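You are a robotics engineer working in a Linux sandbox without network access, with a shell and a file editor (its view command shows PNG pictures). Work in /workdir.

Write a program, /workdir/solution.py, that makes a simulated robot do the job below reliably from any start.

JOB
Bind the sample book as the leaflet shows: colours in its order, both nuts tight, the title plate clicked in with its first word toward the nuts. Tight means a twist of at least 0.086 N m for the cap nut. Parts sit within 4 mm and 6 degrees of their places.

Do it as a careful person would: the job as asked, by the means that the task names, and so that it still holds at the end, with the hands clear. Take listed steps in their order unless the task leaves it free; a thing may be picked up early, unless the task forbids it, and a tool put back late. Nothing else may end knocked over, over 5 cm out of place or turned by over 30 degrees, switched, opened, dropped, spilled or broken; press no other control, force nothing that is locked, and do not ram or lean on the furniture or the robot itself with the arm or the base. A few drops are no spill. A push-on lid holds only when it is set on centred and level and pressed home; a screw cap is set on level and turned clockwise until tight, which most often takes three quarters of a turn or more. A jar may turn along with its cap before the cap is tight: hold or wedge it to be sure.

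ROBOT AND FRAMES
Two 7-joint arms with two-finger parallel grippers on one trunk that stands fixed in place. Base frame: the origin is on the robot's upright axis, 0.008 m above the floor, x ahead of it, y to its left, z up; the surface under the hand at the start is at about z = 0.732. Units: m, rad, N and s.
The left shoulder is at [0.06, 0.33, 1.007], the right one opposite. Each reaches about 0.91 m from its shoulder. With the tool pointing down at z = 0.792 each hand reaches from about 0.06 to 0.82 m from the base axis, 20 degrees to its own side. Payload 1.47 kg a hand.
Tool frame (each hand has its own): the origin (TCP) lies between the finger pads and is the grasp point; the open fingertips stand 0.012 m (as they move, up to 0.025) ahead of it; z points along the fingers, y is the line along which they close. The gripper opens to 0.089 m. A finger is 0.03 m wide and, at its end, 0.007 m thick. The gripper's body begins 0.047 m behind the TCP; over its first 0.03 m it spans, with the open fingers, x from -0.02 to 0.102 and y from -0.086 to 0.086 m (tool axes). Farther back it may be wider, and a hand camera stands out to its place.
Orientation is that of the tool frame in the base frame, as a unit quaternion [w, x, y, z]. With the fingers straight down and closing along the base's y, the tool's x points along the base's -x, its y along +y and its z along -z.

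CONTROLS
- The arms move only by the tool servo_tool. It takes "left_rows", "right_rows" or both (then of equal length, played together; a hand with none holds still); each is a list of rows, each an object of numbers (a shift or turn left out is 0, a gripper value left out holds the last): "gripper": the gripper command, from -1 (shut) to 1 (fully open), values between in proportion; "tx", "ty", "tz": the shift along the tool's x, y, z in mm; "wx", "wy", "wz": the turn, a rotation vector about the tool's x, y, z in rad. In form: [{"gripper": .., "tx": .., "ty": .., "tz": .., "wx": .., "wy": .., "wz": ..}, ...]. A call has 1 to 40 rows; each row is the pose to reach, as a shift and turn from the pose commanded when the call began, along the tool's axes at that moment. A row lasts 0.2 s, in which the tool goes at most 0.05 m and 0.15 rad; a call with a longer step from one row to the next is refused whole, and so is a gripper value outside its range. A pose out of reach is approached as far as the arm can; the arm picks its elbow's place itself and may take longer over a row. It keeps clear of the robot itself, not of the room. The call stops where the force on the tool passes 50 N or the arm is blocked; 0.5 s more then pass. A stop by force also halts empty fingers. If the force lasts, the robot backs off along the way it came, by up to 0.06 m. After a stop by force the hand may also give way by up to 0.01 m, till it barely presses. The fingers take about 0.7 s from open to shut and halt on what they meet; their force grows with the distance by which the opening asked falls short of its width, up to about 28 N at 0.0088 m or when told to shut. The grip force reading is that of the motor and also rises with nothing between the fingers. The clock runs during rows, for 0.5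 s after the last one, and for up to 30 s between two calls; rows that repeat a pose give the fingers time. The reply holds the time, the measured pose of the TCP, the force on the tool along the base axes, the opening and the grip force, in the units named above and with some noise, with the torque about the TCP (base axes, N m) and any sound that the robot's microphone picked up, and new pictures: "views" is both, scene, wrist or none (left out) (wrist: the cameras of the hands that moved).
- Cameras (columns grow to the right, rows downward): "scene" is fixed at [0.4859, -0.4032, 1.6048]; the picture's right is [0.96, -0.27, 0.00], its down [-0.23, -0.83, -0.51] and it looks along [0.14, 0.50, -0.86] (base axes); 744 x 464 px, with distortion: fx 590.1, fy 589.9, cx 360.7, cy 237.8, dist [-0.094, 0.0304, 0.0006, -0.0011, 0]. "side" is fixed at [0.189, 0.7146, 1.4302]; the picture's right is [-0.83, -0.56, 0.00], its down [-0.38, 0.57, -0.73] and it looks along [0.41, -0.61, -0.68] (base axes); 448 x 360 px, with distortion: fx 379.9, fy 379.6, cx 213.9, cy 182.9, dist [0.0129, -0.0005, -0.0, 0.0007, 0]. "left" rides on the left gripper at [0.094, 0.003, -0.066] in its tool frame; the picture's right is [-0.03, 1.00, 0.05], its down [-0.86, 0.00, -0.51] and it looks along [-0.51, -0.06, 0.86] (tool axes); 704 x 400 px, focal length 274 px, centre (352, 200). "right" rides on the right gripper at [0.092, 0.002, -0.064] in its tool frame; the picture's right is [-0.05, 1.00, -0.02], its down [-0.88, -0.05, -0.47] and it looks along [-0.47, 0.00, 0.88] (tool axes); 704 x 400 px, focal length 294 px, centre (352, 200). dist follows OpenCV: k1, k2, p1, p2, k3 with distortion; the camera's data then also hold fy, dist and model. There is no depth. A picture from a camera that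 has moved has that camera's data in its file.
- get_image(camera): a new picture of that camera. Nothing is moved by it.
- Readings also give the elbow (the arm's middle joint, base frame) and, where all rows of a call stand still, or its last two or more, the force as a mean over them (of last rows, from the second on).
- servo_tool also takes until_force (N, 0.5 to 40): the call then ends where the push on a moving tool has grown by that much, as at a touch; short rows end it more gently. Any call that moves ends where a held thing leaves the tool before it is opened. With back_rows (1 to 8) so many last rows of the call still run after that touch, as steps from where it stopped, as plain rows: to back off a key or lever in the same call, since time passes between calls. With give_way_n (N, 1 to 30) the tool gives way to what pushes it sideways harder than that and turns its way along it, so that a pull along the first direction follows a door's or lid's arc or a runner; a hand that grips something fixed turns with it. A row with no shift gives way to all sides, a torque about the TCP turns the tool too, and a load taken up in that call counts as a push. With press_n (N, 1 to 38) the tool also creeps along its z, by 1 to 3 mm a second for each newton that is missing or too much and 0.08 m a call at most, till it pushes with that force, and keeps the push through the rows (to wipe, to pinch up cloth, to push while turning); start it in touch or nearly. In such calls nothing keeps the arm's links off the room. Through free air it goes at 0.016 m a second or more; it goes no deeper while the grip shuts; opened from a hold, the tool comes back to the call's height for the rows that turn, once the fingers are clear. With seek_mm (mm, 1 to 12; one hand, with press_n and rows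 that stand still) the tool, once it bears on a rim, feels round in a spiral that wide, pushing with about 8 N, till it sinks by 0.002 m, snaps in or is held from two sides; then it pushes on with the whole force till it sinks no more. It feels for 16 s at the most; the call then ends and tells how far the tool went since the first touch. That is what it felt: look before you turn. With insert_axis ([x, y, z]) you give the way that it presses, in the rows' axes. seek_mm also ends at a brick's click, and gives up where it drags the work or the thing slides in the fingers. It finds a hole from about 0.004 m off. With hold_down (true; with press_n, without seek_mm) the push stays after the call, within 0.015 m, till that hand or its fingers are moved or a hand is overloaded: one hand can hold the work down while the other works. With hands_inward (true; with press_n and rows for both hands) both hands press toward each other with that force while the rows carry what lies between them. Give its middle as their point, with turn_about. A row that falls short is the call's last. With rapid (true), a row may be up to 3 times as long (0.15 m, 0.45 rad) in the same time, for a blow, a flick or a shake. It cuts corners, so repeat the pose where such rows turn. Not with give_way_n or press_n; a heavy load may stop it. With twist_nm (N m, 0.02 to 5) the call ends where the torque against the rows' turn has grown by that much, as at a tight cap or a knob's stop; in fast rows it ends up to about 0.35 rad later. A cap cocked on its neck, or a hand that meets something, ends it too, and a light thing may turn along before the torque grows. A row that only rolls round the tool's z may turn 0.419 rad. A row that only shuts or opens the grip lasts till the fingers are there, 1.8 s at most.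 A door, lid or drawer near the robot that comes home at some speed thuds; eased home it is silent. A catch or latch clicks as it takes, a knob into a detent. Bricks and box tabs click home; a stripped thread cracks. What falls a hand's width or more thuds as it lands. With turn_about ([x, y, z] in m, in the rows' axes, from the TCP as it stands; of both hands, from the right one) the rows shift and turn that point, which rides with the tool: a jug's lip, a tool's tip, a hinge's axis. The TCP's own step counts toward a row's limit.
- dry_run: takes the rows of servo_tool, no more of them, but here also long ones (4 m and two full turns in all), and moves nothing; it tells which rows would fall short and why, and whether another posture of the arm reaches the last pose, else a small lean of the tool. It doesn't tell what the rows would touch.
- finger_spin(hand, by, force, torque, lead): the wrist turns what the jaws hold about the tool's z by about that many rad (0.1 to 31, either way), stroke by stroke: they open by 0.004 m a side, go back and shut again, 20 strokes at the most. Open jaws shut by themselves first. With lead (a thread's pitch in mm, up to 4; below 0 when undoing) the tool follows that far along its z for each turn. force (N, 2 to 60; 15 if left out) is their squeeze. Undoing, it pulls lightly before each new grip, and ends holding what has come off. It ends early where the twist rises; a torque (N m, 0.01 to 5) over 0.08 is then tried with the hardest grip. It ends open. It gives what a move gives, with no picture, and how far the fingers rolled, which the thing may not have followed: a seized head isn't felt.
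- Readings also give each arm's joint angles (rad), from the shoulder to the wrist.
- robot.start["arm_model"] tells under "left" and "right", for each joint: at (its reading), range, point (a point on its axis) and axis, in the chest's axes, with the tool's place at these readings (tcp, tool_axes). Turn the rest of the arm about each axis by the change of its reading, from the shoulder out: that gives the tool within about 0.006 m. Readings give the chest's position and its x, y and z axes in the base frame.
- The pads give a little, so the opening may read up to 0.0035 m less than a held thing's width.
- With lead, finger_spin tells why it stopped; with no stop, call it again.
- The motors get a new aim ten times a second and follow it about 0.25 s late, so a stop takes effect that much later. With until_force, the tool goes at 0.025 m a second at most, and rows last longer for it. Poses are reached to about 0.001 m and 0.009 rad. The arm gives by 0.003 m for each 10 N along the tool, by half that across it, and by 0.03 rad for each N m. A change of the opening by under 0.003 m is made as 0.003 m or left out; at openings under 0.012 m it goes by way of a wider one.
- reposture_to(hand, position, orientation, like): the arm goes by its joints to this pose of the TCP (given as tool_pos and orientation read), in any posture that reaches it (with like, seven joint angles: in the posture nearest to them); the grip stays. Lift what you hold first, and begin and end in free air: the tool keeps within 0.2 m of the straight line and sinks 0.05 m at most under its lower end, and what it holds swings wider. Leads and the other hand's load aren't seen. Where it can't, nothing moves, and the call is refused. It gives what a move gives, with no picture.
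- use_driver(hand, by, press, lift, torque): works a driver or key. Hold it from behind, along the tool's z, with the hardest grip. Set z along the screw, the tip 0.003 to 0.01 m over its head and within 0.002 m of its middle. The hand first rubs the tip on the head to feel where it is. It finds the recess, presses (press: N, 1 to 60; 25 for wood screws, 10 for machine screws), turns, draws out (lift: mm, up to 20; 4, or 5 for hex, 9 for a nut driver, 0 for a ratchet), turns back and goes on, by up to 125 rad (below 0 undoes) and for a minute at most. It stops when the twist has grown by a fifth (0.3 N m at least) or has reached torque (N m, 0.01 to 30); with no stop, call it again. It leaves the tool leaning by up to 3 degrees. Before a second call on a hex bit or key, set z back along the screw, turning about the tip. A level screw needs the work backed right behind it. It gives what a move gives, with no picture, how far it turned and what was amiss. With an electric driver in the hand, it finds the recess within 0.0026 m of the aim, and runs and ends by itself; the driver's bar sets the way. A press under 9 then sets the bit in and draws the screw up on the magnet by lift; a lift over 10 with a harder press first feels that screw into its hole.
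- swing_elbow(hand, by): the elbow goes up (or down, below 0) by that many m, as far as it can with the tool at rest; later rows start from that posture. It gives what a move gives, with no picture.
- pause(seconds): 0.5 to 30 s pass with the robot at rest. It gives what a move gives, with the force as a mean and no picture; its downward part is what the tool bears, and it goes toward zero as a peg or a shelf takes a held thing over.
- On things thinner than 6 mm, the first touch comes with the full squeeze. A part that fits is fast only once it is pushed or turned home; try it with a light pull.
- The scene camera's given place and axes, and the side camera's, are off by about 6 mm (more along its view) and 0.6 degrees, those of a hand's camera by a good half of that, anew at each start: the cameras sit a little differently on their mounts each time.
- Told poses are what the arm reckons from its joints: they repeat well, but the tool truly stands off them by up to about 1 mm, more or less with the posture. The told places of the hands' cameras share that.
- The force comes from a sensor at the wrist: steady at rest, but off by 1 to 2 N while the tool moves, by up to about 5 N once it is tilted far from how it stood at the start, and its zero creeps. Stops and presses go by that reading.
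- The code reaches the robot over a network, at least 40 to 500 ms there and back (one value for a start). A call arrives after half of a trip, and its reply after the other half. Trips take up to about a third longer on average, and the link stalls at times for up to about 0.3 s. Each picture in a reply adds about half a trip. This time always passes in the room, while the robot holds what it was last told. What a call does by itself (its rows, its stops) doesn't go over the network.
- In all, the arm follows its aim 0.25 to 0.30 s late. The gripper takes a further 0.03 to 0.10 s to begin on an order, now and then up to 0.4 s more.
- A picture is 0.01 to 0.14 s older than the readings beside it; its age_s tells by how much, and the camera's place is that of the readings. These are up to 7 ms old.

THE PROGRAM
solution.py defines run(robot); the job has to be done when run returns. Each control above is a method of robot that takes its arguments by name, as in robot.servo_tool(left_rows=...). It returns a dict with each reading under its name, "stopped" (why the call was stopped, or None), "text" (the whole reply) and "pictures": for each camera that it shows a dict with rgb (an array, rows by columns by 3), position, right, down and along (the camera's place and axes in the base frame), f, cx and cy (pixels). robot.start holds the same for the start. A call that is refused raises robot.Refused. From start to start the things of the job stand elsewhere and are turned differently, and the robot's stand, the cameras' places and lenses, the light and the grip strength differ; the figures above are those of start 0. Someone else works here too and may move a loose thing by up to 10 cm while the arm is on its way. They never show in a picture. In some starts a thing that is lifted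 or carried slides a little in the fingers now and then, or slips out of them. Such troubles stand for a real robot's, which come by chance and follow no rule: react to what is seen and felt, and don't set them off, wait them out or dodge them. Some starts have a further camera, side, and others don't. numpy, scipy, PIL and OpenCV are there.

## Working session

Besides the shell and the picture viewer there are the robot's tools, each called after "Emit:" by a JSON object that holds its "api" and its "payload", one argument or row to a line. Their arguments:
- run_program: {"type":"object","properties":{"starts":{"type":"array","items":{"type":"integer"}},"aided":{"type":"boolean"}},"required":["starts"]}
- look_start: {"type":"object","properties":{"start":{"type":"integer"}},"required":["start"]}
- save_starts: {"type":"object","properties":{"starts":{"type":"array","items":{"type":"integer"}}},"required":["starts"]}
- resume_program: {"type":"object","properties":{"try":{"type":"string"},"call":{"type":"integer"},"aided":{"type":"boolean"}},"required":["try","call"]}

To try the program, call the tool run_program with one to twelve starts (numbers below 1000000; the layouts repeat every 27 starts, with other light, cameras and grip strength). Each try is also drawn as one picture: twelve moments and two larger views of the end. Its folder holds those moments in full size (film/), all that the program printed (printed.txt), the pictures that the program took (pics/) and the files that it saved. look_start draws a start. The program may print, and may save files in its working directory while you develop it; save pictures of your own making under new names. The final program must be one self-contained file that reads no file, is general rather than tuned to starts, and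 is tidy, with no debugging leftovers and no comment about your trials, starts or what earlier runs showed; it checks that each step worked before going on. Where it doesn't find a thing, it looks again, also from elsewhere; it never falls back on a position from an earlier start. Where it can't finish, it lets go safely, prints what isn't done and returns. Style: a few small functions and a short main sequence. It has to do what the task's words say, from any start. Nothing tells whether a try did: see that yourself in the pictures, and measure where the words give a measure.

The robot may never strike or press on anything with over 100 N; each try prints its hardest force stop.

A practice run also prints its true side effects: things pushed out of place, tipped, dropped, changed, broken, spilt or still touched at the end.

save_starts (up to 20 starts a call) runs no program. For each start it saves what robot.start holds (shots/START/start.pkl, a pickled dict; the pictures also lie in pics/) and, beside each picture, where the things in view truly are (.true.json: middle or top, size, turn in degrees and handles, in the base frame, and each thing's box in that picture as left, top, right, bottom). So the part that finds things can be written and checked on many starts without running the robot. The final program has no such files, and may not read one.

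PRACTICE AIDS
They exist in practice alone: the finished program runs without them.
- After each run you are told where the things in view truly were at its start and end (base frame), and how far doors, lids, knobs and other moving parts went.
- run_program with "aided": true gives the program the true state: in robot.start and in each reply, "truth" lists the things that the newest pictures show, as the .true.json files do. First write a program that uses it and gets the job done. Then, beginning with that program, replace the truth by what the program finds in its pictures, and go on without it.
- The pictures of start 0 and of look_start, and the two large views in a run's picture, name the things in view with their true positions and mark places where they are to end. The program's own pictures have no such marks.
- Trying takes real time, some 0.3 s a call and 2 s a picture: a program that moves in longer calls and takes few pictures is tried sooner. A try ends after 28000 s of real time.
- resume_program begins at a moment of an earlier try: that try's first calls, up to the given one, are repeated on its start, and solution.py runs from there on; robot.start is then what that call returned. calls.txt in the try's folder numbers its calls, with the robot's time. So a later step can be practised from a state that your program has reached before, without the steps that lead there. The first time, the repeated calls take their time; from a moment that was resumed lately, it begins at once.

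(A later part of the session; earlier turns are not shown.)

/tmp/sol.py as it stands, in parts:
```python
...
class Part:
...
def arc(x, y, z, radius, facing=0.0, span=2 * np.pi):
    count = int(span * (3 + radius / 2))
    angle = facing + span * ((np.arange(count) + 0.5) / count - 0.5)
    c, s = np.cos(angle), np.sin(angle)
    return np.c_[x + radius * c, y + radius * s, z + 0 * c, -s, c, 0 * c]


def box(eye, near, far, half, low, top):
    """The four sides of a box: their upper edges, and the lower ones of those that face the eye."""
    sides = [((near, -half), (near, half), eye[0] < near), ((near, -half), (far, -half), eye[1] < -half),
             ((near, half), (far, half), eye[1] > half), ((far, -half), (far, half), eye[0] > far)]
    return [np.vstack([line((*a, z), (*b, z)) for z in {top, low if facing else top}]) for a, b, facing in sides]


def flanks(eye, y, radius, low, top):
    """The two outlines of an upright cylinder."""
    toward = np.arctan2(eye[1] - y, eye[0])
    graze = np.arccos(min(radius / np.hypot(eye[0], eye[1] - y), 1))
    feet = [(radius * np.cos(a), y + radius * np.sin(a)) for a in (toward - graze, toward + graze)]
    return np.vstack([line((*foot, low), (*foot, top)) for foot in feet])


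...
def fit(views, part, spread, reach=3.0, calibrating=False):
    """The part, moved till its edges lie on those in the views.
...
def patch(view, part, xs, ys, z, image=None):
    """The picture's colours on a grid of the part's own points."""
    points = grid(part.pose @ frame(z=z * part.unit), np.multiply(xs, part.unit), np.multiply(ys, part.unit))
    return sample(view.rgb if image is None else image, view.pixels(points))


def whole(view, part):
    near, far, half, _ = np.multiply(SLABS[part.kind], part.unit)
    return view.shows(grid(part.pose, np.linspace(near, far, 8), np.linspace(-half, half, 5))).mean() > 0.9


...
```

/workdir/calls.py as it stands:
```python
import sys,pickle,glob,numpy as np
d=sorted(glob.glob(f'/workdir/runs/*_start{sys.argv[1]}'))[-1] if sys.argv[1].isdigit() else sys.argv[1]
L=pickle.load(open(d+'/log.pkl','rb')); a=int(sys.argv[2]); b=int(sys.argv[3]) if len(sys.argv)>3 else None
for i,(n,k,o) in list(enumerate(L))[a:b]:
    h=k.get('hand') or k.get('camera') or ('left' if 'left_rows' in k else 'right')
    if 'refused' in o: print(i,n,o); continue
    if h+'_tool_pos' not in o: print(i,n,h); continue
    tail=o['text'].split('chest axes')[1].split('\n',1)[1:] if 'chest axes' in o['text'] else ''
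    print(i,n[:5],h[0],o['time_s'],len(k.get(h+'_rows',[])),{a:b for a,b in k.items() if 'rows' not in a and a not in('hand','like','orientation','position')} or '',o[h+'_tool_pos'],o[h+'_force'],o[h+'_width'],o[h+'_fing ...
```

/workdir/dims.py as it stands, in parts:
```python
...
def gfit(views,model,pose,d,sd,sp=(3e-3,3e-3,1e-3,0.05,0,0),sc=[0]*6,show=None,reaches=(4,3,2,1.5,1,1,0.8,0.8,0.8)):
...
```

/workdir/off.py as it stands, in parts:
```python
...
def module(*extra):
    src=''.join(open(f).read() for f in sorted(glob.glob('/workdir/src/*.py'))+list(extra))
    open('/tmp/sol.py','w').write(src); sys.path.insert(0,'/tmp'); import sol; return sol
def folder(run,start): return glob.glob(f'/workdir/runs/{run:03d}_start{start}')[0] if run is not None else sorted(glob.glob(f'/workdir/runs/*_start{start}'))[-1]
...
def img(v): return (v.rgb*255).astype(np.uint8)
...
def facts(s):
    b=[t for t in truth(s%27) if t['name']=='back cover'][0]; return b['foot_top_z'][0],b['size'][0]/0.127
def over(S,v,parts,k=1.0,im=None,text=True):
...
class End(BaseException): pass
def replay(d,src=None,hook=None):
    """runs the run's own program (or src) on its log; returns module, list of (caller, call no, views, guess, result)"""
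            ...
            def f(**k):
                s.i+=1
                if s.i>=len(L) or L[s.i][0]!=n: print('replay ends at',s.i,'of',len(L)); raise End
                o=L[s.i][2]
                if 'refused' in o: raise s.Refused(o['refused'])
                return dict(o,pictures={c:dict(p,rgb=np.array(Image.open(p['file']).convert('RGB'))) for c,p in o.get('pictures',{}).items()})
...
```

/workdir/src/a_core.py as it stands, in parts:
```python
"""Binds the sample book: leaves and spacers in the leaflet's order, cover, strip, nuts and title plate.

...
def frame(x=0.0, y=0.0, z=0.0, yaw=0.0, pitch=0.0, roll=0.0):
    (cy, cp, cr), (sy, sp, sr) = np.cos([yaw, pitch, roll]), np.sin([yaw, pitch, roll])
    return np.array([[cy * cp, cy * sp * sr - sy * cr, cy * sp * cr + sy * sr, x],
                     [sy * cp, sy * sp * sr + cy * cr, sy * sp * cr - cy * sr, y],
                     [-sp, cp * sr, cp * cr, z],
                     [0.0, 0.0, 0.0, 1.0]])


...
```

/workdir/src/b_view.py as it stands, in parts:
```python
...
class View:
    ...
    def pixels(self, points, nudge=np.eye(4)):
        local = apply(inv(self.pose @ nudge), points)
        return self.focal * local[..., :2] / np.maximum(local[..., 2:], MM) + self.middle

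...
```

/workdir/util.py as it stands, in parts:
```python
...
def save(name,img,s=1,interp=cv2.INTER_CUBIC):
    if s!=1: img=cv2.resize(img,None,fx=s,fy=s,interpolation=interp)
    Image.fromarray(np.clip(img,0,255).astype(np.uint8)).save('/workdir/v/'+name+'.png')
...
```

```bash
cd /workdir && cat > /tmp/t.py <<'E'
import sys; sys.path.insert(0,'/workdir')
from off import *
S,F=replay(folder(None,10))
print([(f[1],round(f[4].quality,2),np.round(f[4].middle,3).tolist(),bool(S.whole(f[2][0],f[4]))) for f in F if f[4].kind=='back cover' and f[4].quality>0.6])
S,F=replay(folder(None,24))
V=list(S.V.values())[-18:]; ims=[]
for k,v in enumerate(V):
    p=[(0.493,-0.218,0.758),(0.573,-0.092,0.765),(0.551,-0.182,0.77)][k//6]; u=v.pixels(np.array(p)); r=34 if k<12 else 85; s=130/r
    ims.append(cv2.warpAffine(img(v),np.array([[s,0,-(u[0]-r)*s],[0,s,-(u[1]-r)*s]]),(260,260),flags=cv2.INTER_CUBIC))
save('a',tile(ims,6))
E
python /tmp/t.py; python calls.py runs/013_start1 24 33
```

```text
trouble the back cover is not to be seen
[(7, 0.66, [0.798, 0.147, 0.743], False), (15, 0.96, [0.635, -0.011, 0.744], False), (19, 0.92, [0.77, 0.356, 0.743], False), (23, 0.94, [0.809, 0.176, 0.742], False)]
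24 servo l 42.9 6  [0.5834, 0.0762, 0.7755] [0.2, -0.2, -0.2] 0.0608 0.1  
25 servo l 44.5 5 {'until_force': 4.0} [0.5836, 0.0762, 0.7635] [0.0, -0.4, -0.1] 0.0608 0.1  
26 servo l 45.7 2  [0.5836, 0.0762, 0.7637] [-0.1, -0.2, 0.3] 0.0524 1.2  
27 servo l 47.5 6  [0.5835, 0.0764, 0.8566] [-0.3, 0.0, -1.0] 0.0524 1.1  
28 servo l 50.5 12  [0.3892, 0.0294, 0.7751] [-0.2, 0.0, -0.1] 0.052 0.0  
29 servo l 52.8 7 {'until_force': 4.0} [0.39, 0.0294, 0.7671] [0.3, 0.1, 0.4] 0.052 0.1 stopped in row 7 (left hand): the force on the tool changed  
30 servo l 54.0 2  [0.3899, 0.0294, 0.7671] [0.2, 0.2, -0.1] 0.0608 0.0  
31 servo l 55.6 5  [0.3894, 0.0294, 0.8561] [-0.4, 0.0, -0.3] 0.0608 0.0  
32 servo l 59.2 14  [0.6014, 0.3994, 0.9591] [-0.2, -0.2, -0.3] 0.0888 0.1  
```

View /workdir/v/a.png

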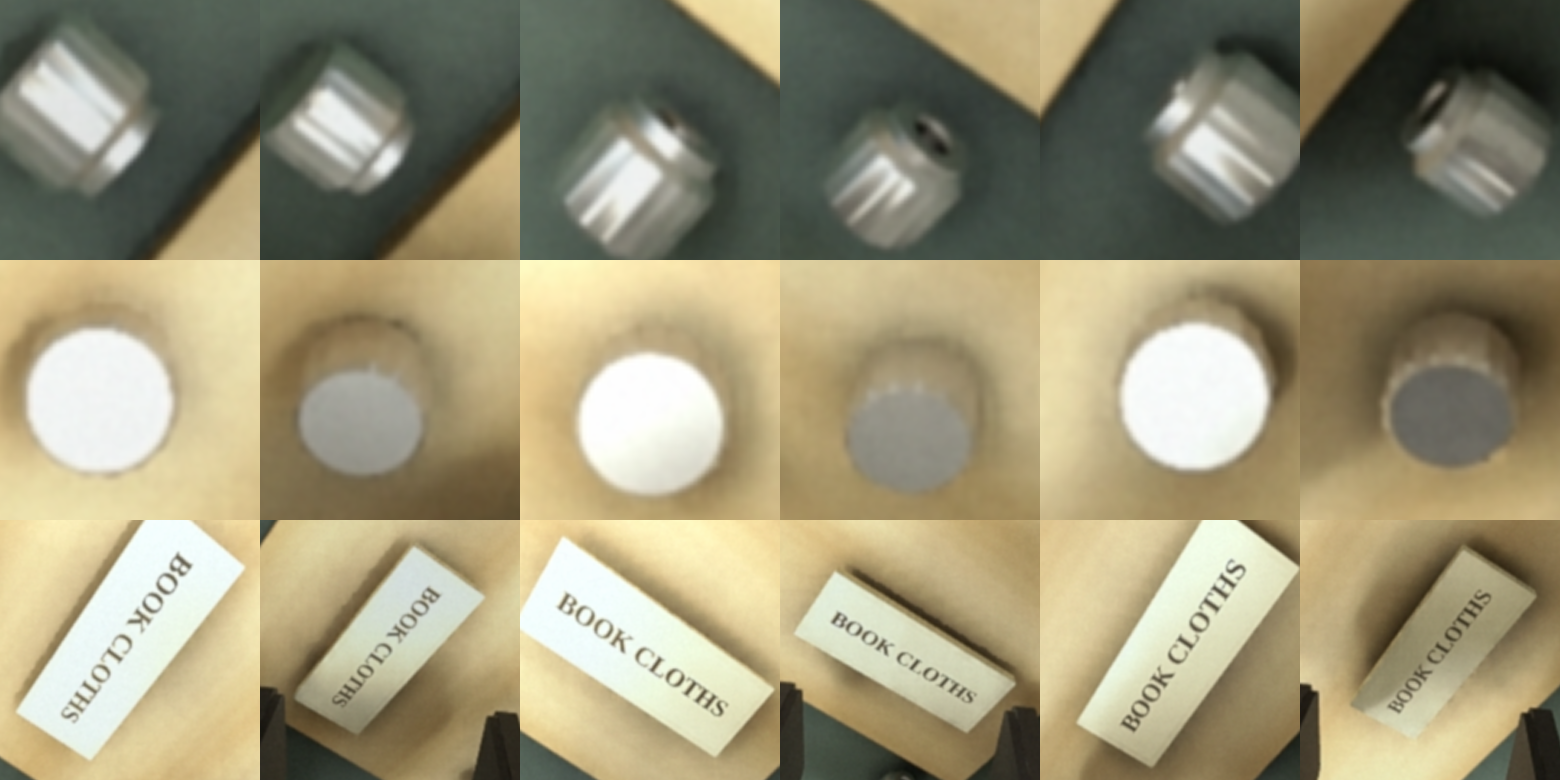

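```bash
cd /workdir && cat > /tmp/t.py <<'E'
import sys; sys.path.insert(0,'/workdir')
from off import *
import dims
S,F=replay(folder(13,24))
V=list(S.V.values())[-18:]; show=[]; k=1.03
def nut(e,d):
    R,H,r,c,h=d*k; t=np.arctan2(e[1],e[0])
    o=[S.flanks(e,0,R,4,13),S.arc(0,0,H,7.3*k,t,2.8),S.arc(0,0,c,7.3*k,t,2.8)]
    a=S.arc(0,0,0,5.5,t,2.8); a[:,:2]*=r/5.5; o.append(a)
    if e[2]<-30: a=S.arc(0,0,0,2.5); a[:,:2]*=h/2.5; o.append(a)
    return np.vstack(o)
dims.gfit(V[:6],nut,S.frame(0.503,-0.2195,0.758,0.0,-np.pi/2),[7.8,14.5,5.5,3,2.7],[1]*5,sp=(1e-3,3e-3,3e-3,0,0.02,0.2),show=show,reaches=(5,4,3,2,1.5,1,1,0.8))
def top(e,d): a=S.arc(0,0,0,7.3); a[:,:2]*=d[0]*k/7.3; return a
dims.gfit(V[6:12],top,S.frame(0.573,-0.092,0.771),[7.3],[1],sp=(3e-3,3e-3,3e-3,0,0,0),show=show)
dims.gfit(V[12:],lambda e,d:np.vstack(S.box(e,-d[0]*k,d[0]*k,d[1]*k,-d[2]*k,0)),S.frame(0.551,-0.182,0.77,0.03),[11.7,30,3],[1,1,1],sp=(3e-3,3e-3,3e-3,0.1,0,0),show=show)
save('a',tile(show,6),0.66)
# title text profile
P=S.Part('title plate',S.frame(0.551,-0.182,0.77,0.03),k/1000); ims=[]
for v in V[12:]:
    p=S.fit([v],P,S.LYING_FLAT); ims.append(S.patch(v,p,np.arange(6,-6,-0.1),np.arange(30,-30,-0.1),3.5).transpose(1,0,2)*255)
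save('b',tile(ims,2))
E
python /tmp/t.py
```

```text
pose [ 0.5051 -0.2207  0.7577  0.     -1.5438 -0.0012] cam [0. 0. 0. 0. 0. 0.] dims [ 5.87 13.22 -0.08  3.2   1.25] q [0.19 0.42 0.29 0.31 0.26 0.42]
pose [ 0.5711 -0.0939  0.7715  0.      0.      0.    ] cam [0. 0. 0. 0. 0. 0.] dims [6.9] q [0.43 0.61 0.4  0.48 0.65 0.8 ]
pose [ 0.549  -0.1827  0.7698  0.0364  0.      0.    ] cam [0. 0. 0. 0. 0. 0.] dims [12.04 30.69  0.45] q [0.49 0.44 0.82 0.63 0.83 0.69]
```

View /workdir/v/a.png

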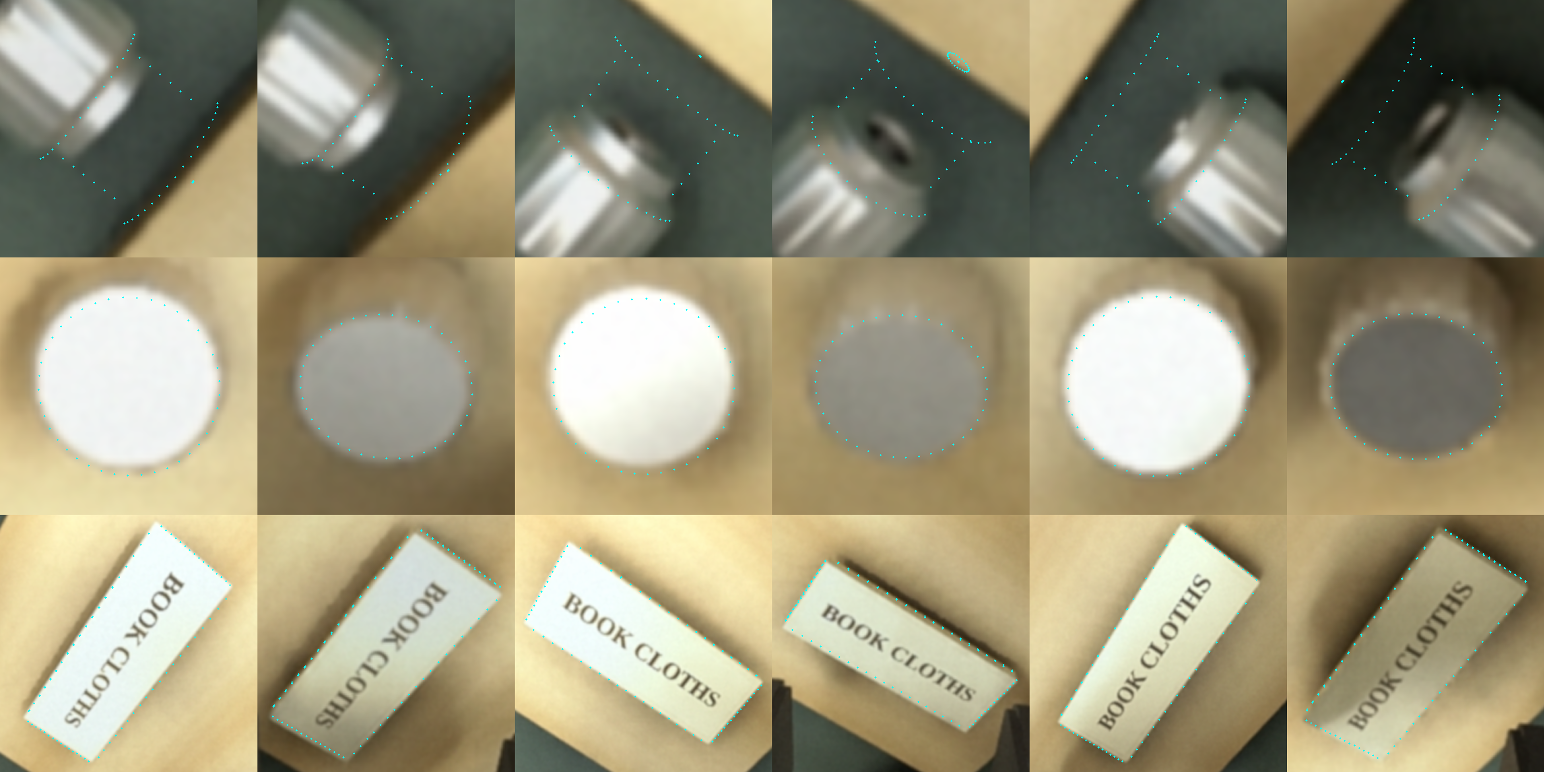

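View /workdir/v/b.png

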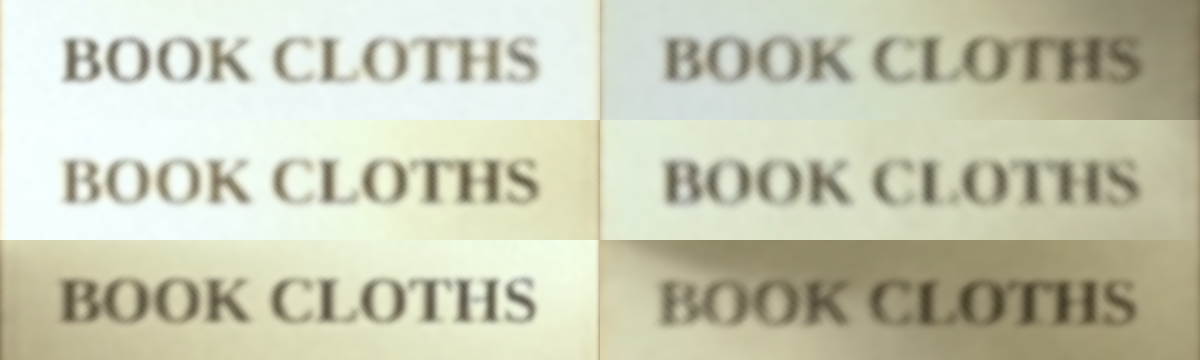

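```bash
cd /workdir && ls && wc -l src/*.py && cat src/a_core.py src/b_view.py
```

```text
ba.py
c0.npy
calls.py
dev0.py
devtail.py
dims.py
off.py
pics
reach.py
runs
shots
solution.py
src
start0
t1.py
t2.py
util.py
v
vis.py
   60 src/a_core.py
   58 src/b_view.py
  297 src/c_vision.py
  101 src/d_arm.py
  290 src/e_job.py
  806 total
"""Binds the sample book: leaves and spacers in the leaflet's order, cover, strip, nuts and title plate.

Poses are 4 x 4 matrices in the base frame. A part's frame lies on its underside, midway between its
holes, with x toward the book's free end. A hand's frame is its tool frame turned over, so that z
points up when the fingers point down, and x points away from the hand's camera.
"""
from copy import copy
from dataclasses import dataclass, replace

import cv2
import numpy as np
from numpy.linalg import inv, norm
from scipy.optimize import linear_sum_assignment
from scipy.spatial.transform import Rotation

MM = 0.001
QUARTER = np.pi / 2
TURNED_OVER = np.diag([-1.0, 1.0, -1.0, 1.0])
FULL_OPENING = 0.0888
NOMINAL_TABLE = 0.74
UPRIGHT_REACH = 0.705  # from the shoulder, with the fingers pointing down
TRAVEL = 0.115  # the height over the table at which a loaded hand clears everything
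ELBOW_UP = [0.2, 0.0, 0.0, 2.0, 0.0, 1.2, -1.5]
LOOKING_AHEAD = [0.5, 0.3, -0.2, 1.8, 0.0, 0.5, -2.6]


class Trouble(Exception):
    """A step that did not work."""


# ---------------------------------------------------------------- geometry

def frame(x=0.0, y=0.0, z=0.0, yaw=0.0, pitch=0.0, roll=0.0):
    (cy, cp, cr), (sy, sp, sr) = np.cos([yaw, pitch, roll]), np.sin([yaw, pitch, roll])
    return np.array([[cy * cp, cy * sp * sr - sy * cr, cy * sp * cr + sy * sr, x],
                     [sy * cp, sy * sp * sr + cy * cr, sy * sp * cr - cy * sr, y],
                     [-sp, cp * sr, cp * cr, z],
                     [0.0, 0.0, 0.0, 1.0]])


def coordinates(pose):
    return np.r_[pose[:3, 3], Rotation.from_matrix(pose[:3, :3]).as_euler("ZYX")]


def apply(pose, points):
    return np.asarray(points) @ pose[:3, :3].T + pose[:3, 3]


def raised(pose, height):
    return frame(z=height) @ pose


def wrapped(angle):
    return (angle + np.pi) % (2 * np.pi) - np.pi


def fingertip(opening):
    """How far the fingertips stand beyond the tool's centre at this opening."""
    return np.sqrt(0.055 ** 2 - (opening / 2 - 0.009) ** 2) - 0.030


# ---------------------------------------------------------------- pictures

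class View:
    """One picture of a hand's camera."""

    def __init__(self, picture, arm):
        self.arm, self.hand, self.opening, self.held = arm, arm.pose, arm.opening, arm.held
        self.told = frame(*picture["position"])
        self.told[:3, :3] = Rotation.from_matrix(np.c_[picture["right"], picture["down"], picture["along"]]).as_matrix()
        self.focal, self.middle = picture["f"], np.array([picture["cx"], picture["cy"]]) - 0.5
        self.rgb = cv2.GaussianBlur(np.asarray(picture["rgb"], np.float32) / 255, (0, 0), 0.6)
        self.lab = cv2.cvtColor(self.rgb, cv2.COLOR_RGB2Lab)

    @property
    def pose(self):
        return self.told @ self.arm.camera_error

    def from_hand(self):
        """The same view, placed in the hand's frame."""
        view = copy(self)
        view.told, view.hand = inv(self.hand) @ self.told, np.eye(4)
        return view

    def pixels(self, points, nudge=np.eye(4)):
        local = apply(inv(self.pose @ nudge), points)
        return self.focal * local[..., :2] / np.maximum(local[..., 2:], MM) + self.middle

    def point(self, pixels, height):
        """Where the rays through these pixels meet a level plane."""
        flat = (np.asarray(pixels, float) - self.middle) / self.focal
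        rays = flat @ self.pose[:3, :2].T + self.pose[:3, 2]
        return self.pose[:3, 3] + rays * (height - self.pose[2, 3]) / rays[..., 2:]

    def shows(self, points):
        """Which points lie within the picture and not behind the fingers or what they hold."""
        seen = (np.abs(self.pixels(points) - self.middle) < self.middle - 3).all(-1)
        eye = apply(inv(self.hand), self.pose[:3, 3])
        rays = apply(inv(self.hand), points) - eye
        for x in (-0.016, 0.0, 0.016):
            share = (x - eye[0]) / np.maximum(rays[..., 0], 1e-6)
            out = np.abs(eye[1] + share * rays[..., 1]) - self.opening / 2
            up = eye[2] + share * rays[..., 2] + fingertip(self.opening)
            seen &= ~((share < 1) & (up > -0.003) & (out > -0.001) & (out < 0.010 + 0.5 * up))
        if self.held:
            share = (self.held.pose[2, 3] - eye[2]) / np.minimum(rays[..., 2], -1e-6)
            seen &= (share > 0.85) | (self.held.gap(eye + share[..., None] * rays) > 0.003)
        return seen


def sample(image, pixels):
    return cv2.remap(image, np.float32(pixels), None, cv2.INTER_LINEAR, borderMode=cv2.BORDER_REPLICATE)


def grid(pose, xs, ys):
    x, y = np.meshgrid(xs, ys)
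    return apply(pose, np.dstack([x, y, 0 * x]))
```

```bash
cd /workdir && cat src/c_vision.py
```

```text
# ---------------------------------------------------------------- shapes, in mm at nominal size

SLABS = {  # near end, far end, half width, thickness
    "back cover": (-10.3, 115.8, 26.6, 3.3),
    "front cover": (-10.3, 115.8, 26.6, 3.3),
    "leaf": (-10.4, 114.5, 26.0, 2.0),
    "spacer": (-10.4, 10.4, 26.0, 2.7),
    "brass strip": (-10.4, 10.4, 26.0, 2.7),
    "title plate": (-11.7, 11.7, 30.0, 3.5),
}
POSTS = (-17.26, 17.26)
POST_RADIUS, POST_TOP, HOLE_RADIUS = 2.25, 51.8, 2.7
CLOTH_START, CLOTH_TOP = 14.6, 4.7
FRAME_MIDDLE, FRAME_TOP = 66.2, 5.3
PANELS = [(x, y, 0) for x in (176.7, 91.8) for y in (156, 78, 0, -78, -156)]  # lower edges of the leaflet's steps
LEAF_COUNT = 7


@dataclass
class Part:
    kind: str
    pose: np.ndarray
    unit: float  # metres for each nominal millimetre
    quality: float = 0.0
    colour: np.ndarray = None
    layers: tuple = ()  # what is threaded on its posts

    @property
    def middle(self):
        near, far = SLABS[self.kind][:2]
        return apply(self.pose, [self.unit * (near + far) / 2, 0, 0])

    @property
    def height(self):
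        return sum(SLABS[kind][3] for kind in (self.kind, *self.layers))

    def gap(self, points):
        """How far outside the part's outline the points lie."""
        near, far, half, _ = np.multiply(SLABS[self.kind], self.unit)
        local = apply(inv(self.pose), points)
        return np.max([near - local[..., 0], local[..., 0] - far, np.abs(local[..., 1]) - half], axis=0)


def line(a, b):
    """Points along an edge, each with the edge's direction."""
    a, b = np.array(a, float), np.array(b, float)
    count = int(np.clip(norm(b - a) / 1.5, 4, 20))
    return np.c_[np.linspace(a, b, count + 2)[1:-1], np.tile((b - a) / norm(b - a), (count, 1))]


def arc(x, y, z, radius, facing=0.0, span=2 * np.pi):
    count = int(span * (3 + radius / 2))
    angle = facing + span * ((np.arange(count) + 0.5) / count - 0.5)
    c, s = np.cos(angle), np.sin(angle)
    return np.c_[x + radius * c, y + radius * s, z + 0 * c, -s, c, 0 * c]


def box(eye, near, far, half, low, top):
    """The four sides of a box: their upper edges, and the lower ones of those that face the eye."""
    sides = [((near, -half), (near, half), eye[0] < near), ((near, -half), (far, -half), eye[1] < -half),
             ((near, half), (far, half), eye[1] > half), ((far, -half), (far, half), eye[0] > far)]
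    return [np.vstack([line((*a, z), (*b, z)) for z in {top, low if facing else top}]) for a, b, facing in sides]


def flanks(eye, y, radius, low, top):
    """The two outlines of an upright cylinder."""
    toward = np.arctan2(eye[1] - y, eye[0])
    graze = np.arccos(min(radius / np.hypot(eye[0], eye[1] - y), 1))
    feet = [(radius * np.cos(a), y + radius * np.sin(a)) for a in (toward - graze, toward + graze)]
    return np.vstack([line((*foot, low), (*foot, top)) for foot in feet])


def post(eye, y, foot):
    away = np.arctan2(y - eye[1], -eye[0])
    return np.vstack([flanks(eye, y, POST_RADIUS, foot, POST_TOP - 2), arc(0, y, POST_TOP, 1.2, away, 3),
                      arc(0, y, foot, POST_RADIUS, away + np.pi, 2)])


def edges(part, eye):
    """The part's edges as seen from the eye, feature by feature."""
    near, far, half, top = SLABS[part.kind]
    holes = [arc(0, y, top, HOLE_RADIUS) for y in POSTS]
    outline = box(eye, near, far, half, 0, top)
    if part.kind == "leaf":
        cloth = box(eye, CLOTH_START, far - 0.6, half - 0.6, CLOTH_TOP - 0.7, CLOTH_TOP - 0.7)
        return [np.vstack(box(eye, near, CLOTH_START, half, 0, top)[:3])] + cloth + holes
    if part.kind == "front cover":
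        rims = [box(eye, FRAME_MIDDLE - a, FRAME_MIDDLE + a, b, FRAME_TOP, FRAME_TOP) for a, b in ((33.2, 15), (30.1, 11.9))]
        return outline + [np.vstack(rim) for rim in rims] + [np.vstack(holes)]
    if part.kind == "back cover":
        if part.layers:
            outline = [np.vstack(box(eye, *SLABS["spacer"][:3], part.height, part.height)[:3])]
        return outline + [post(eye, y, part.height) for y in POSTS]
    return outline if part.kind == "title plate" else outline + holes


# ---------------------------------------------------------------- fitting shapes to pictures

def visible_edges(view, part):
    """The edge points that the view shows, and the number of the feature that each belongs to."""
    features = edges(part, apply(inv(part.pose), view.pose[:3, 3]) / part.unit)
    points = np.vstack(features)
    numbers = np.repeat(np.arange(len(features)), [len(feature) for feature in features])
    seen = view.shows(apply(part.pose, points[:, :3] * part.unit))
    return points[seen], numbers[seen]


def projected(view, part, points):
    """Edge points as pixels, with unit vectors along and across the edge."""
    pixels = view.pixels(apply(part.pose, points[:, :3] * part.unit))
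    along = view.pixels(apply(part.pose, (points[:, :3] + 0.1 * points[:, 3:]) * part.unit)) - pixels
    along /= norm(along, axis=1, keepdims=True) + 1e-12
    return pixels, along, along[:, ::-1] * [1, -1]


def contrast(view, spots, across, along):
    """How fast the colour changes at the spots in the direction across."""
    rise = sum(sample(view.lab, spots + (k * along + 0.75 * across)[:, None])
               - sample(view.lab, spots + (k * along - 0.75 * across)[:, None]) for k in (-1, 0, 1))
    return norm(rise, axis=2) / 4.5


def nearest_edges(view, pixels, along, across, reach):
    """How far across from each pixel the picture has an edge, and how sure that is."""
    steps = np.arange(-2.5 * reach - 1, 2.5 * reach + 1.1, 0.5)
    strength = contrast(view, pixels[:, None] + steps[:, None] * across[:, None], across, along)
    before, here, after = strength[:, :-2], strength[:, 1:-1], strength[:, 2:]
    peak = (here > before) & (here >= after)
    offset = steps[1:-1] + 0.25 * peak * (after - before) / np.maximum(2 * here - before - after, 1e-6)
    sure = peak * here ** 2 / (here ** 2 + 4) * np.exp(-0.5 * (offset / reach) ** 2)
    best = np.arange(len(pixels)), (sure * here).argmax(1)
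    return offset[best], sure[best]


def quality(views, part):
    """From 0 to 1: how well the pictures have edges along each of the part's features."""
    scores = []
    for view in views:
        points, numbers = visible_edges(view, part)
        if len(points) < 20:
            return 0.0
        pixels, along, across = projected(view, part, points)
        good, bad = (contrast(view, pixels[:, None], a, b)[:, 0] ** 2 for a, b in ((across, along), (along, across)))
        agreement = (good - bad) / (good + bad + 1)
        scores += [agreement[numbers == n].mean() for n in set(numbers) if (numbers == n).sum() >= 6]
    return float(np.exp(np.log(np.maximum(scores, 0.03)).mean())) if scores else 0.0


def fit(views, part, spread, reach=3.0, calibrating=False):
    """The part, moved till its edges lie on those in the views.

    The spread tells how far off its six coordinates may be. When calibrating, the part's size
    and the error in the camera's place are found too.
    """
    camera_spread = [0.04] + [3 * MM] * 3 + [0.006] * 3
    spread = np.r_[spread, camera_spread if calibrating else np.zeros(7)]
    basis = np.diag(spread)[spread > 0]
    state = np.zeros(len(basis))

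    def moved(change):
        return replace(part, pose=part.pose @ frame(*change[:6]), unit=part.unit * (1 + change[6]))

    def pixels_after(view, points, change):
        there = moved(change)
        return view.pixels(apply(there.pose, points[:, :3] * there.unit), frame(*change[7:]))

    for width in np.r_[np.geomspace(reach, 0.8, 6), 0.8]:
        stiffness, pull, change = np.eye(len(basis)), -state, state @ basis
        for view in views:
            points = visible_edges(view, moved(change))[0]
            if len(points):
                pixels = pixels_after(view, points, change)
                _, along, across = projected(view, moved(change), points)
                offset, sure = nearest_edges(view, pixels, along, across, width)
                slopes = np.array([((pixels_after(view, points, change + 1e-3 * b) - pixels) * across).sum(1)
                                   for b in basis]) / 1e-3
                stiffness = stiffness + (slopes * sure) @ slopes.T / (3 * width) ** 2
                pull = pull + slopes @ (sure * offset) / (3 * width) ** 2
        state = state + np.linalg.solve(stiffness, pull)
    if calibrating:
        views[0].arm.camera_error = views[0].arm.camera_error @ frame(*(state @ basis)[7:])
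    found = moved(state @ basis)
    return replace(found, quality=quality(views, found))


LYING_FLAT = (5 * MM, 5 * MM, 8 * MM, 0.08, 0, 0)
ON_THE_TABLE = (3 * MM, 3 * MM, 0, 0.05, 0, 0)
SURE = 0.8


def best(parts):
    return max(parts, key=lambda part: part.quality)


def edge_field(view, points):
    """The picture's edges on a grid of points, as complex numbers of twice their normal's angle."""
    lab = cv2.GaussianBlur(sample(view.lab, view.pixels(points)), (0, 0), 0.7)
    rise = np.gradient(lab, axis=1) + 1j * np.gradient(lab, axis=0)
    return view.shows(points) * (rise ** 2).sum(2) / ((np.abs(rise) ** 2).sum(2) + 4)


def rectangles(view, height, length, width, most):
    """The middles of the level rectangles of this size that stand out best."""
    cell = max(length / 80, 0.9 * MM)
    level = frame(*view.pose[:2, 3], height, coordinates(view.hand)[3])
    above = view.pose[2, 3] - height
    points = grid(level, np.arange(-0.2 * above, 1.25 * above, cell), np.arange(-1.25 * above, 1.25 * above, cell))
    margin = int(0.6 * length / cell) + 3
    field = np.pad(edge_field(view, points), margin).astype(np.complex64)
    field = np.dstack([field.real, field.imag])
    y, x = np.mgrid[-margin:margin + 1, -margin:margin + 1]
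    yaws, scores = np.radians(np.arange(0, 180, 4)), []
    for yaw in yaws:
        u = np.abs(x * np.cos(yaw) + y * np.sin(yaw)) - length / 2 / cell
        v = np.abs(y * np.cos(yaw) - x * np.sin(yaw)) - width / 2 / cell
        ends, sides = np.exp(-u ** 2 / 4) * (v < 0), np.exp(-v ** 2 / 2) * (u < 0)
        kernel = (0.4 * ends / ends.sum() - 0.6 * sides / sides.sum())[..., None] * [np.cos(2 * yaw), np.sin(2 * yaw)]
        scores.append(cv2.matchTemplate(field, np.float32(kernel), cv2.TM_CCORR))
    score, yaw = np.max(scores, 0), yaws[np.argmax(scores, 0)]
    for _ in range(most):
        _, top, _, (column, row) = cv2.minMaxLoc(score)
        if top < 0.4:
            return
        cv2.circle(score, (column, row), int(0.5 * width / cell), 0, -1)
        yield frame(*points[row, column], coordinates(level)[3] + yaw[row, column])


def patch(view, part, xs, ys, z, image=None):
    """The picture's colours on a grid of the part's own points."""
    points = grid(part.pose @ frame(z=z * part.unit), np.multiply(xs, part.unit), np.multiply(ys, part.unit))
    return sample(view.rgb if image is None else image, view.pixels(points))


def whole(view, part):
    near, far, half, _ = np.multiply(SLABS[part.kind], part.unit)
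    return view.shows(grid(part.pose, np.linspace(near, far, 8), np.linspace(-half, half, 5))).mean() > 0.9


def face_colour(view, part):
    near, far, _, top = SLABS[part.kind]
    return np.median(patch(view, part, np.linspace(-7, 7, 9) + (near + far) / 2, np.linspace(-9, 9, 9), top), (0, 1))


def flat_parts(view, kinds, height, unit, most=12):
    """The parts of these like-sized kinds that lie level at about this height."""
    near, far, half, top = np.multiply(SLABS[kinds[0]], unit)
    yaws = [QUARTER] if far - near < 2 * half else [0, np.pi]
    found = []
    for middle in rectangles(view, height + top, *sorted([far - near, 2 * half], reverse=True), most):
        if all(norm(middle[:2, 3] - other.middle[:2]) > half for other in found):
            poses = [middle @ frame(yaw=yaw) @ frame(-(near + far) / 2, 0, -top) for yaw in yaws]
            part = best(fit([view], Part(kind, pose, unit), LYING_FLAT) for kind in kinds for pose in poses)
            if part.quality > SURE and whole(view, part):
                found.append(replace(part, colour=face_colour(view, part)))
    return found


def tint(colour):
    """A colour's hue as a unit vector, which shrinks toward zero for greys."""
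    chroma = colour - colour.mean(-1, keepdims=True)
    return chroma / np.maximum(norm(chroma, axis=-1, keepdims=True), 0.25 * colour.max(-1, keepdims=True) + 0.05)


def brassy(colour):
    red, green, blue = colour + 0.02
    return np.log(green ** 2 / (red * blue)) > 0.33


def find_leaflet(view, table):
    """The standing leaflet, found by its pattern of drawings and blank paper."""
    ink = [np.add(panel, (*spot, 0)) for panel in PANELS for spot in ((37, 20), (30, 0), (24, -20))]
    ink += [(x, y, 0) for x in (-9, 42) for y in (10, -20, -50, -108, -182)] + [(-9, 100, 0), (-9, 190, 0)]
    paper = [np.add(panel, (*spot, 0)) for panel in PANELS for spot in ((60, -22), (8, 25), (4, 0))]
    paper += [(6, y, 0) for y in range(-190, 110, 40)] + [(60, 180, 0), (65, -55, 0), (45, -78, 0)]
    points, pattern = np.vstack(ink + paper) * MM, np.r_[np.zeros(len(ink)), np.ones(len(paper))]
    feet = grid(frame(z=table), np.arange(0.68, 1.02, 0.005), np.arange(-0.25, 0.4, 0.008)).reshape(-1, 3)
    blank = cv2.GaussianBlur(view.rgb.min(2), (0, 0), 1.5)
    guesses = []
    for yaw in np.arange(-0.4, 0.41, 0.04):
        for size in (0.94, 0.98, 1.02, 1.06):
            leaning = frame(yaw=yaw, pitch=-1.055)
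            values = sample(blank, view.pixels(feet[:, None] + apply(leaning, points * size)))
            match = values @ (pattern - pattern.mean()) / ((values.std(1) + 0.02) * pattern.std() * len(pattern))
            guesses.append(Part("leaflet", frame(*feet[match.argmax()]) @ leaning, size * MM, match.max()))
    return best(guesses)


def leaflet_colours(view, leaflet):
    """The colour of the leaf that each step adds: the deepest in its drawing, against the paper's white."""
    colours = []
    for x, y, _ in PANELS[1:LEAF_COUNT + 1]:
        pixels = patch(view, leaflet, x + np.arange(24, 62), y + np.arange(-28, 10), 0).reshape(-1, 3)
        pixels, share = pixels[pixels.min(1).argsort()], len(pixels) // 6
        colours.append(np.median(pixels[:share], 0) / np.median(pixels[-share // 2:], 0))
    return np.array(colours)
```

```bash
cd /workdir && cat src/d_arm.py
```

```text
# ---------------------------------------------------------------- arms

class Arm:
    """One arm with its gripper and camera."""

    def __init__(self, robot, side):
        self.robot, self.side, self.reply = robot, side, robot.start
        self.sign = 1 if side == "left" else -1
        self.shoulder = np.array([0.06, 0.33 * self.sign])
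        self.camera_error = np.eye(4)
        self.table = NOMINAL_TABLE  # its height as this arm reckons it
        self.held = None  # the part in the fingers, placed in the hand's frame
        self.loose = []  # the parts last seen on this arm's side
        self.pulls = []  # where and by how much its board has to be pushed back
        self.aim = self.pose

    @property
    def pose(self):
        tool = frame(*self.reply[self.side + "_tool_pos"])
        tool[:3, :3] = Rotation.from_quat(np.roll(self.reply[self.side + "_orientation"], -1)).as_matrix()
        return tool @ TURNED_OVER

    @property
    def opening(self):
        return self.reply[self.side + "_width"]

    def look(self):
        return View(self.robot.get_image(camera=self.side)["pictures"][self.side], self)

    def clear(self, pose=None):
        """The pose, by default the present one, raised to where the hand is clear of everything."""
        pose = self.aim if pose is None else pose
        return raised(pose, max(self.table + TRAVEL - pose[2, 3], 0))

    def wrist(self, pose):
        """About how far the wrist is turned from its middle at this pose."""
        x, y = self.shoulder - pose[:2, 3]
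        return wrapped(coordinates(pose)[3] - np.arctan2(y, x))

    def way(self, start, goal, step):
        """Poses from start to goal that turn the way round which the wrist allows."""
        a, b = coordinates(start), coordinates(goal)
        turn = self.wrist(goal) - self.wrist(start)
        b[3] = a[3] + turn + wrapped(b[3] - a[3] - turn)
        count = int(max(norm((b - a)[:3]) / step, np.abs(b - a)[3:].sum() / 0.145)) + 1
        return [frame(*c) for c in np.linspace(a, b, count + 1)[1:]]

    def servo(self, poses, opening=None, **options):
        """Plays the poses as rows; tells whether they ran without a stop."""
        for first in range(0, len(poses), 40):
            chunk, rows = poses[first:first + 40], []
            for pose in chunk:
                step = TURNED_OVER @ inv(self.aim) @ pose @ TURNED_OVER
                values = np.r_[step[:3, 3] / MM, Rotation.from_matrix(step[:3, :3]).as_rotvec()]
                rows.append(dict(zip(("tx", "ty", "tz", "wx", "wy", "wz"), values.tolist())))
            if opening is not None:
                rows[0]["gripper"] = float(np.clip(2 * opening / FULL_OPENING - 1, -1, 1))
            self.reply = self.robot.servo_tool(**{self.side + "_rows": rows}, **options)
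            if self.reply["stopped"]:
                self.aim = self.pose
                return False
            self.aim = chunk[-1]
        return True

    def move(self, *goals, opening=None):
        """Goes through free air by way of the goals."""
        poses = [self.aim]
        for goal in goals:
            poses += self.way(poses[-1], goal, 0.04)
        ran = self.servo(poses[1:] + poses[-1:] * 2, opening)
        miss = coordinates(inv(goals[-1]) @ self.pose)
        if not ran or norm(miss[:3]) > 0.005 or norm(miss[3:]) > 0.04:
            self.aim = self.pose
            raise Trouble(f"the {self.side} arm fell short ({self.reply['stopped'] or 'out of reach'})")

    def feel(self, goal, force, step=0.002):
        """Goes toward the goal till it touches; tells how far short of it the hand stays."""
        self.servo(self.way(self.aim, goal, step), until_force=force)
        return norm(self.pose[:3, 3] - goal[:3, 3])

    def settle(self, goal):
        """Comes down to the goal again and again, each time aiming off by what the joints' friction cost."""
        aim = goal
        for _ in range(4):
            self.move(frame(0.003, 0.003, 0.008) @ aim @ frame(yaw=0.02), raised(aim, 0.003), aim)
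            miss = coordinates(inv(self.pose) @ goal)
            print('   settle', np.round(miss * 1000, 1), file=DBG)
            if norm(miss[:2]) < 0.35 * MM and abs(miss[3]) < 0.004:
                return
            aim = aim @ frame(*0.8 * miss[:4])

    def set_fingers(self, opening):
        self.servo([self.aim] * 2, opening)

    def reposture(self, pose, like):
        turn = np.roll(Rotation.from_matrix((pose @ TURNED_OVER)[:3, :3]).as_quat(), 1)
        self.reply = self.robot.reposture_to(hand=self.side, position=pose[:3, 3].tolist(),
                                             orientation=turn.tolist(), like=like)
        self.aim = pose
```

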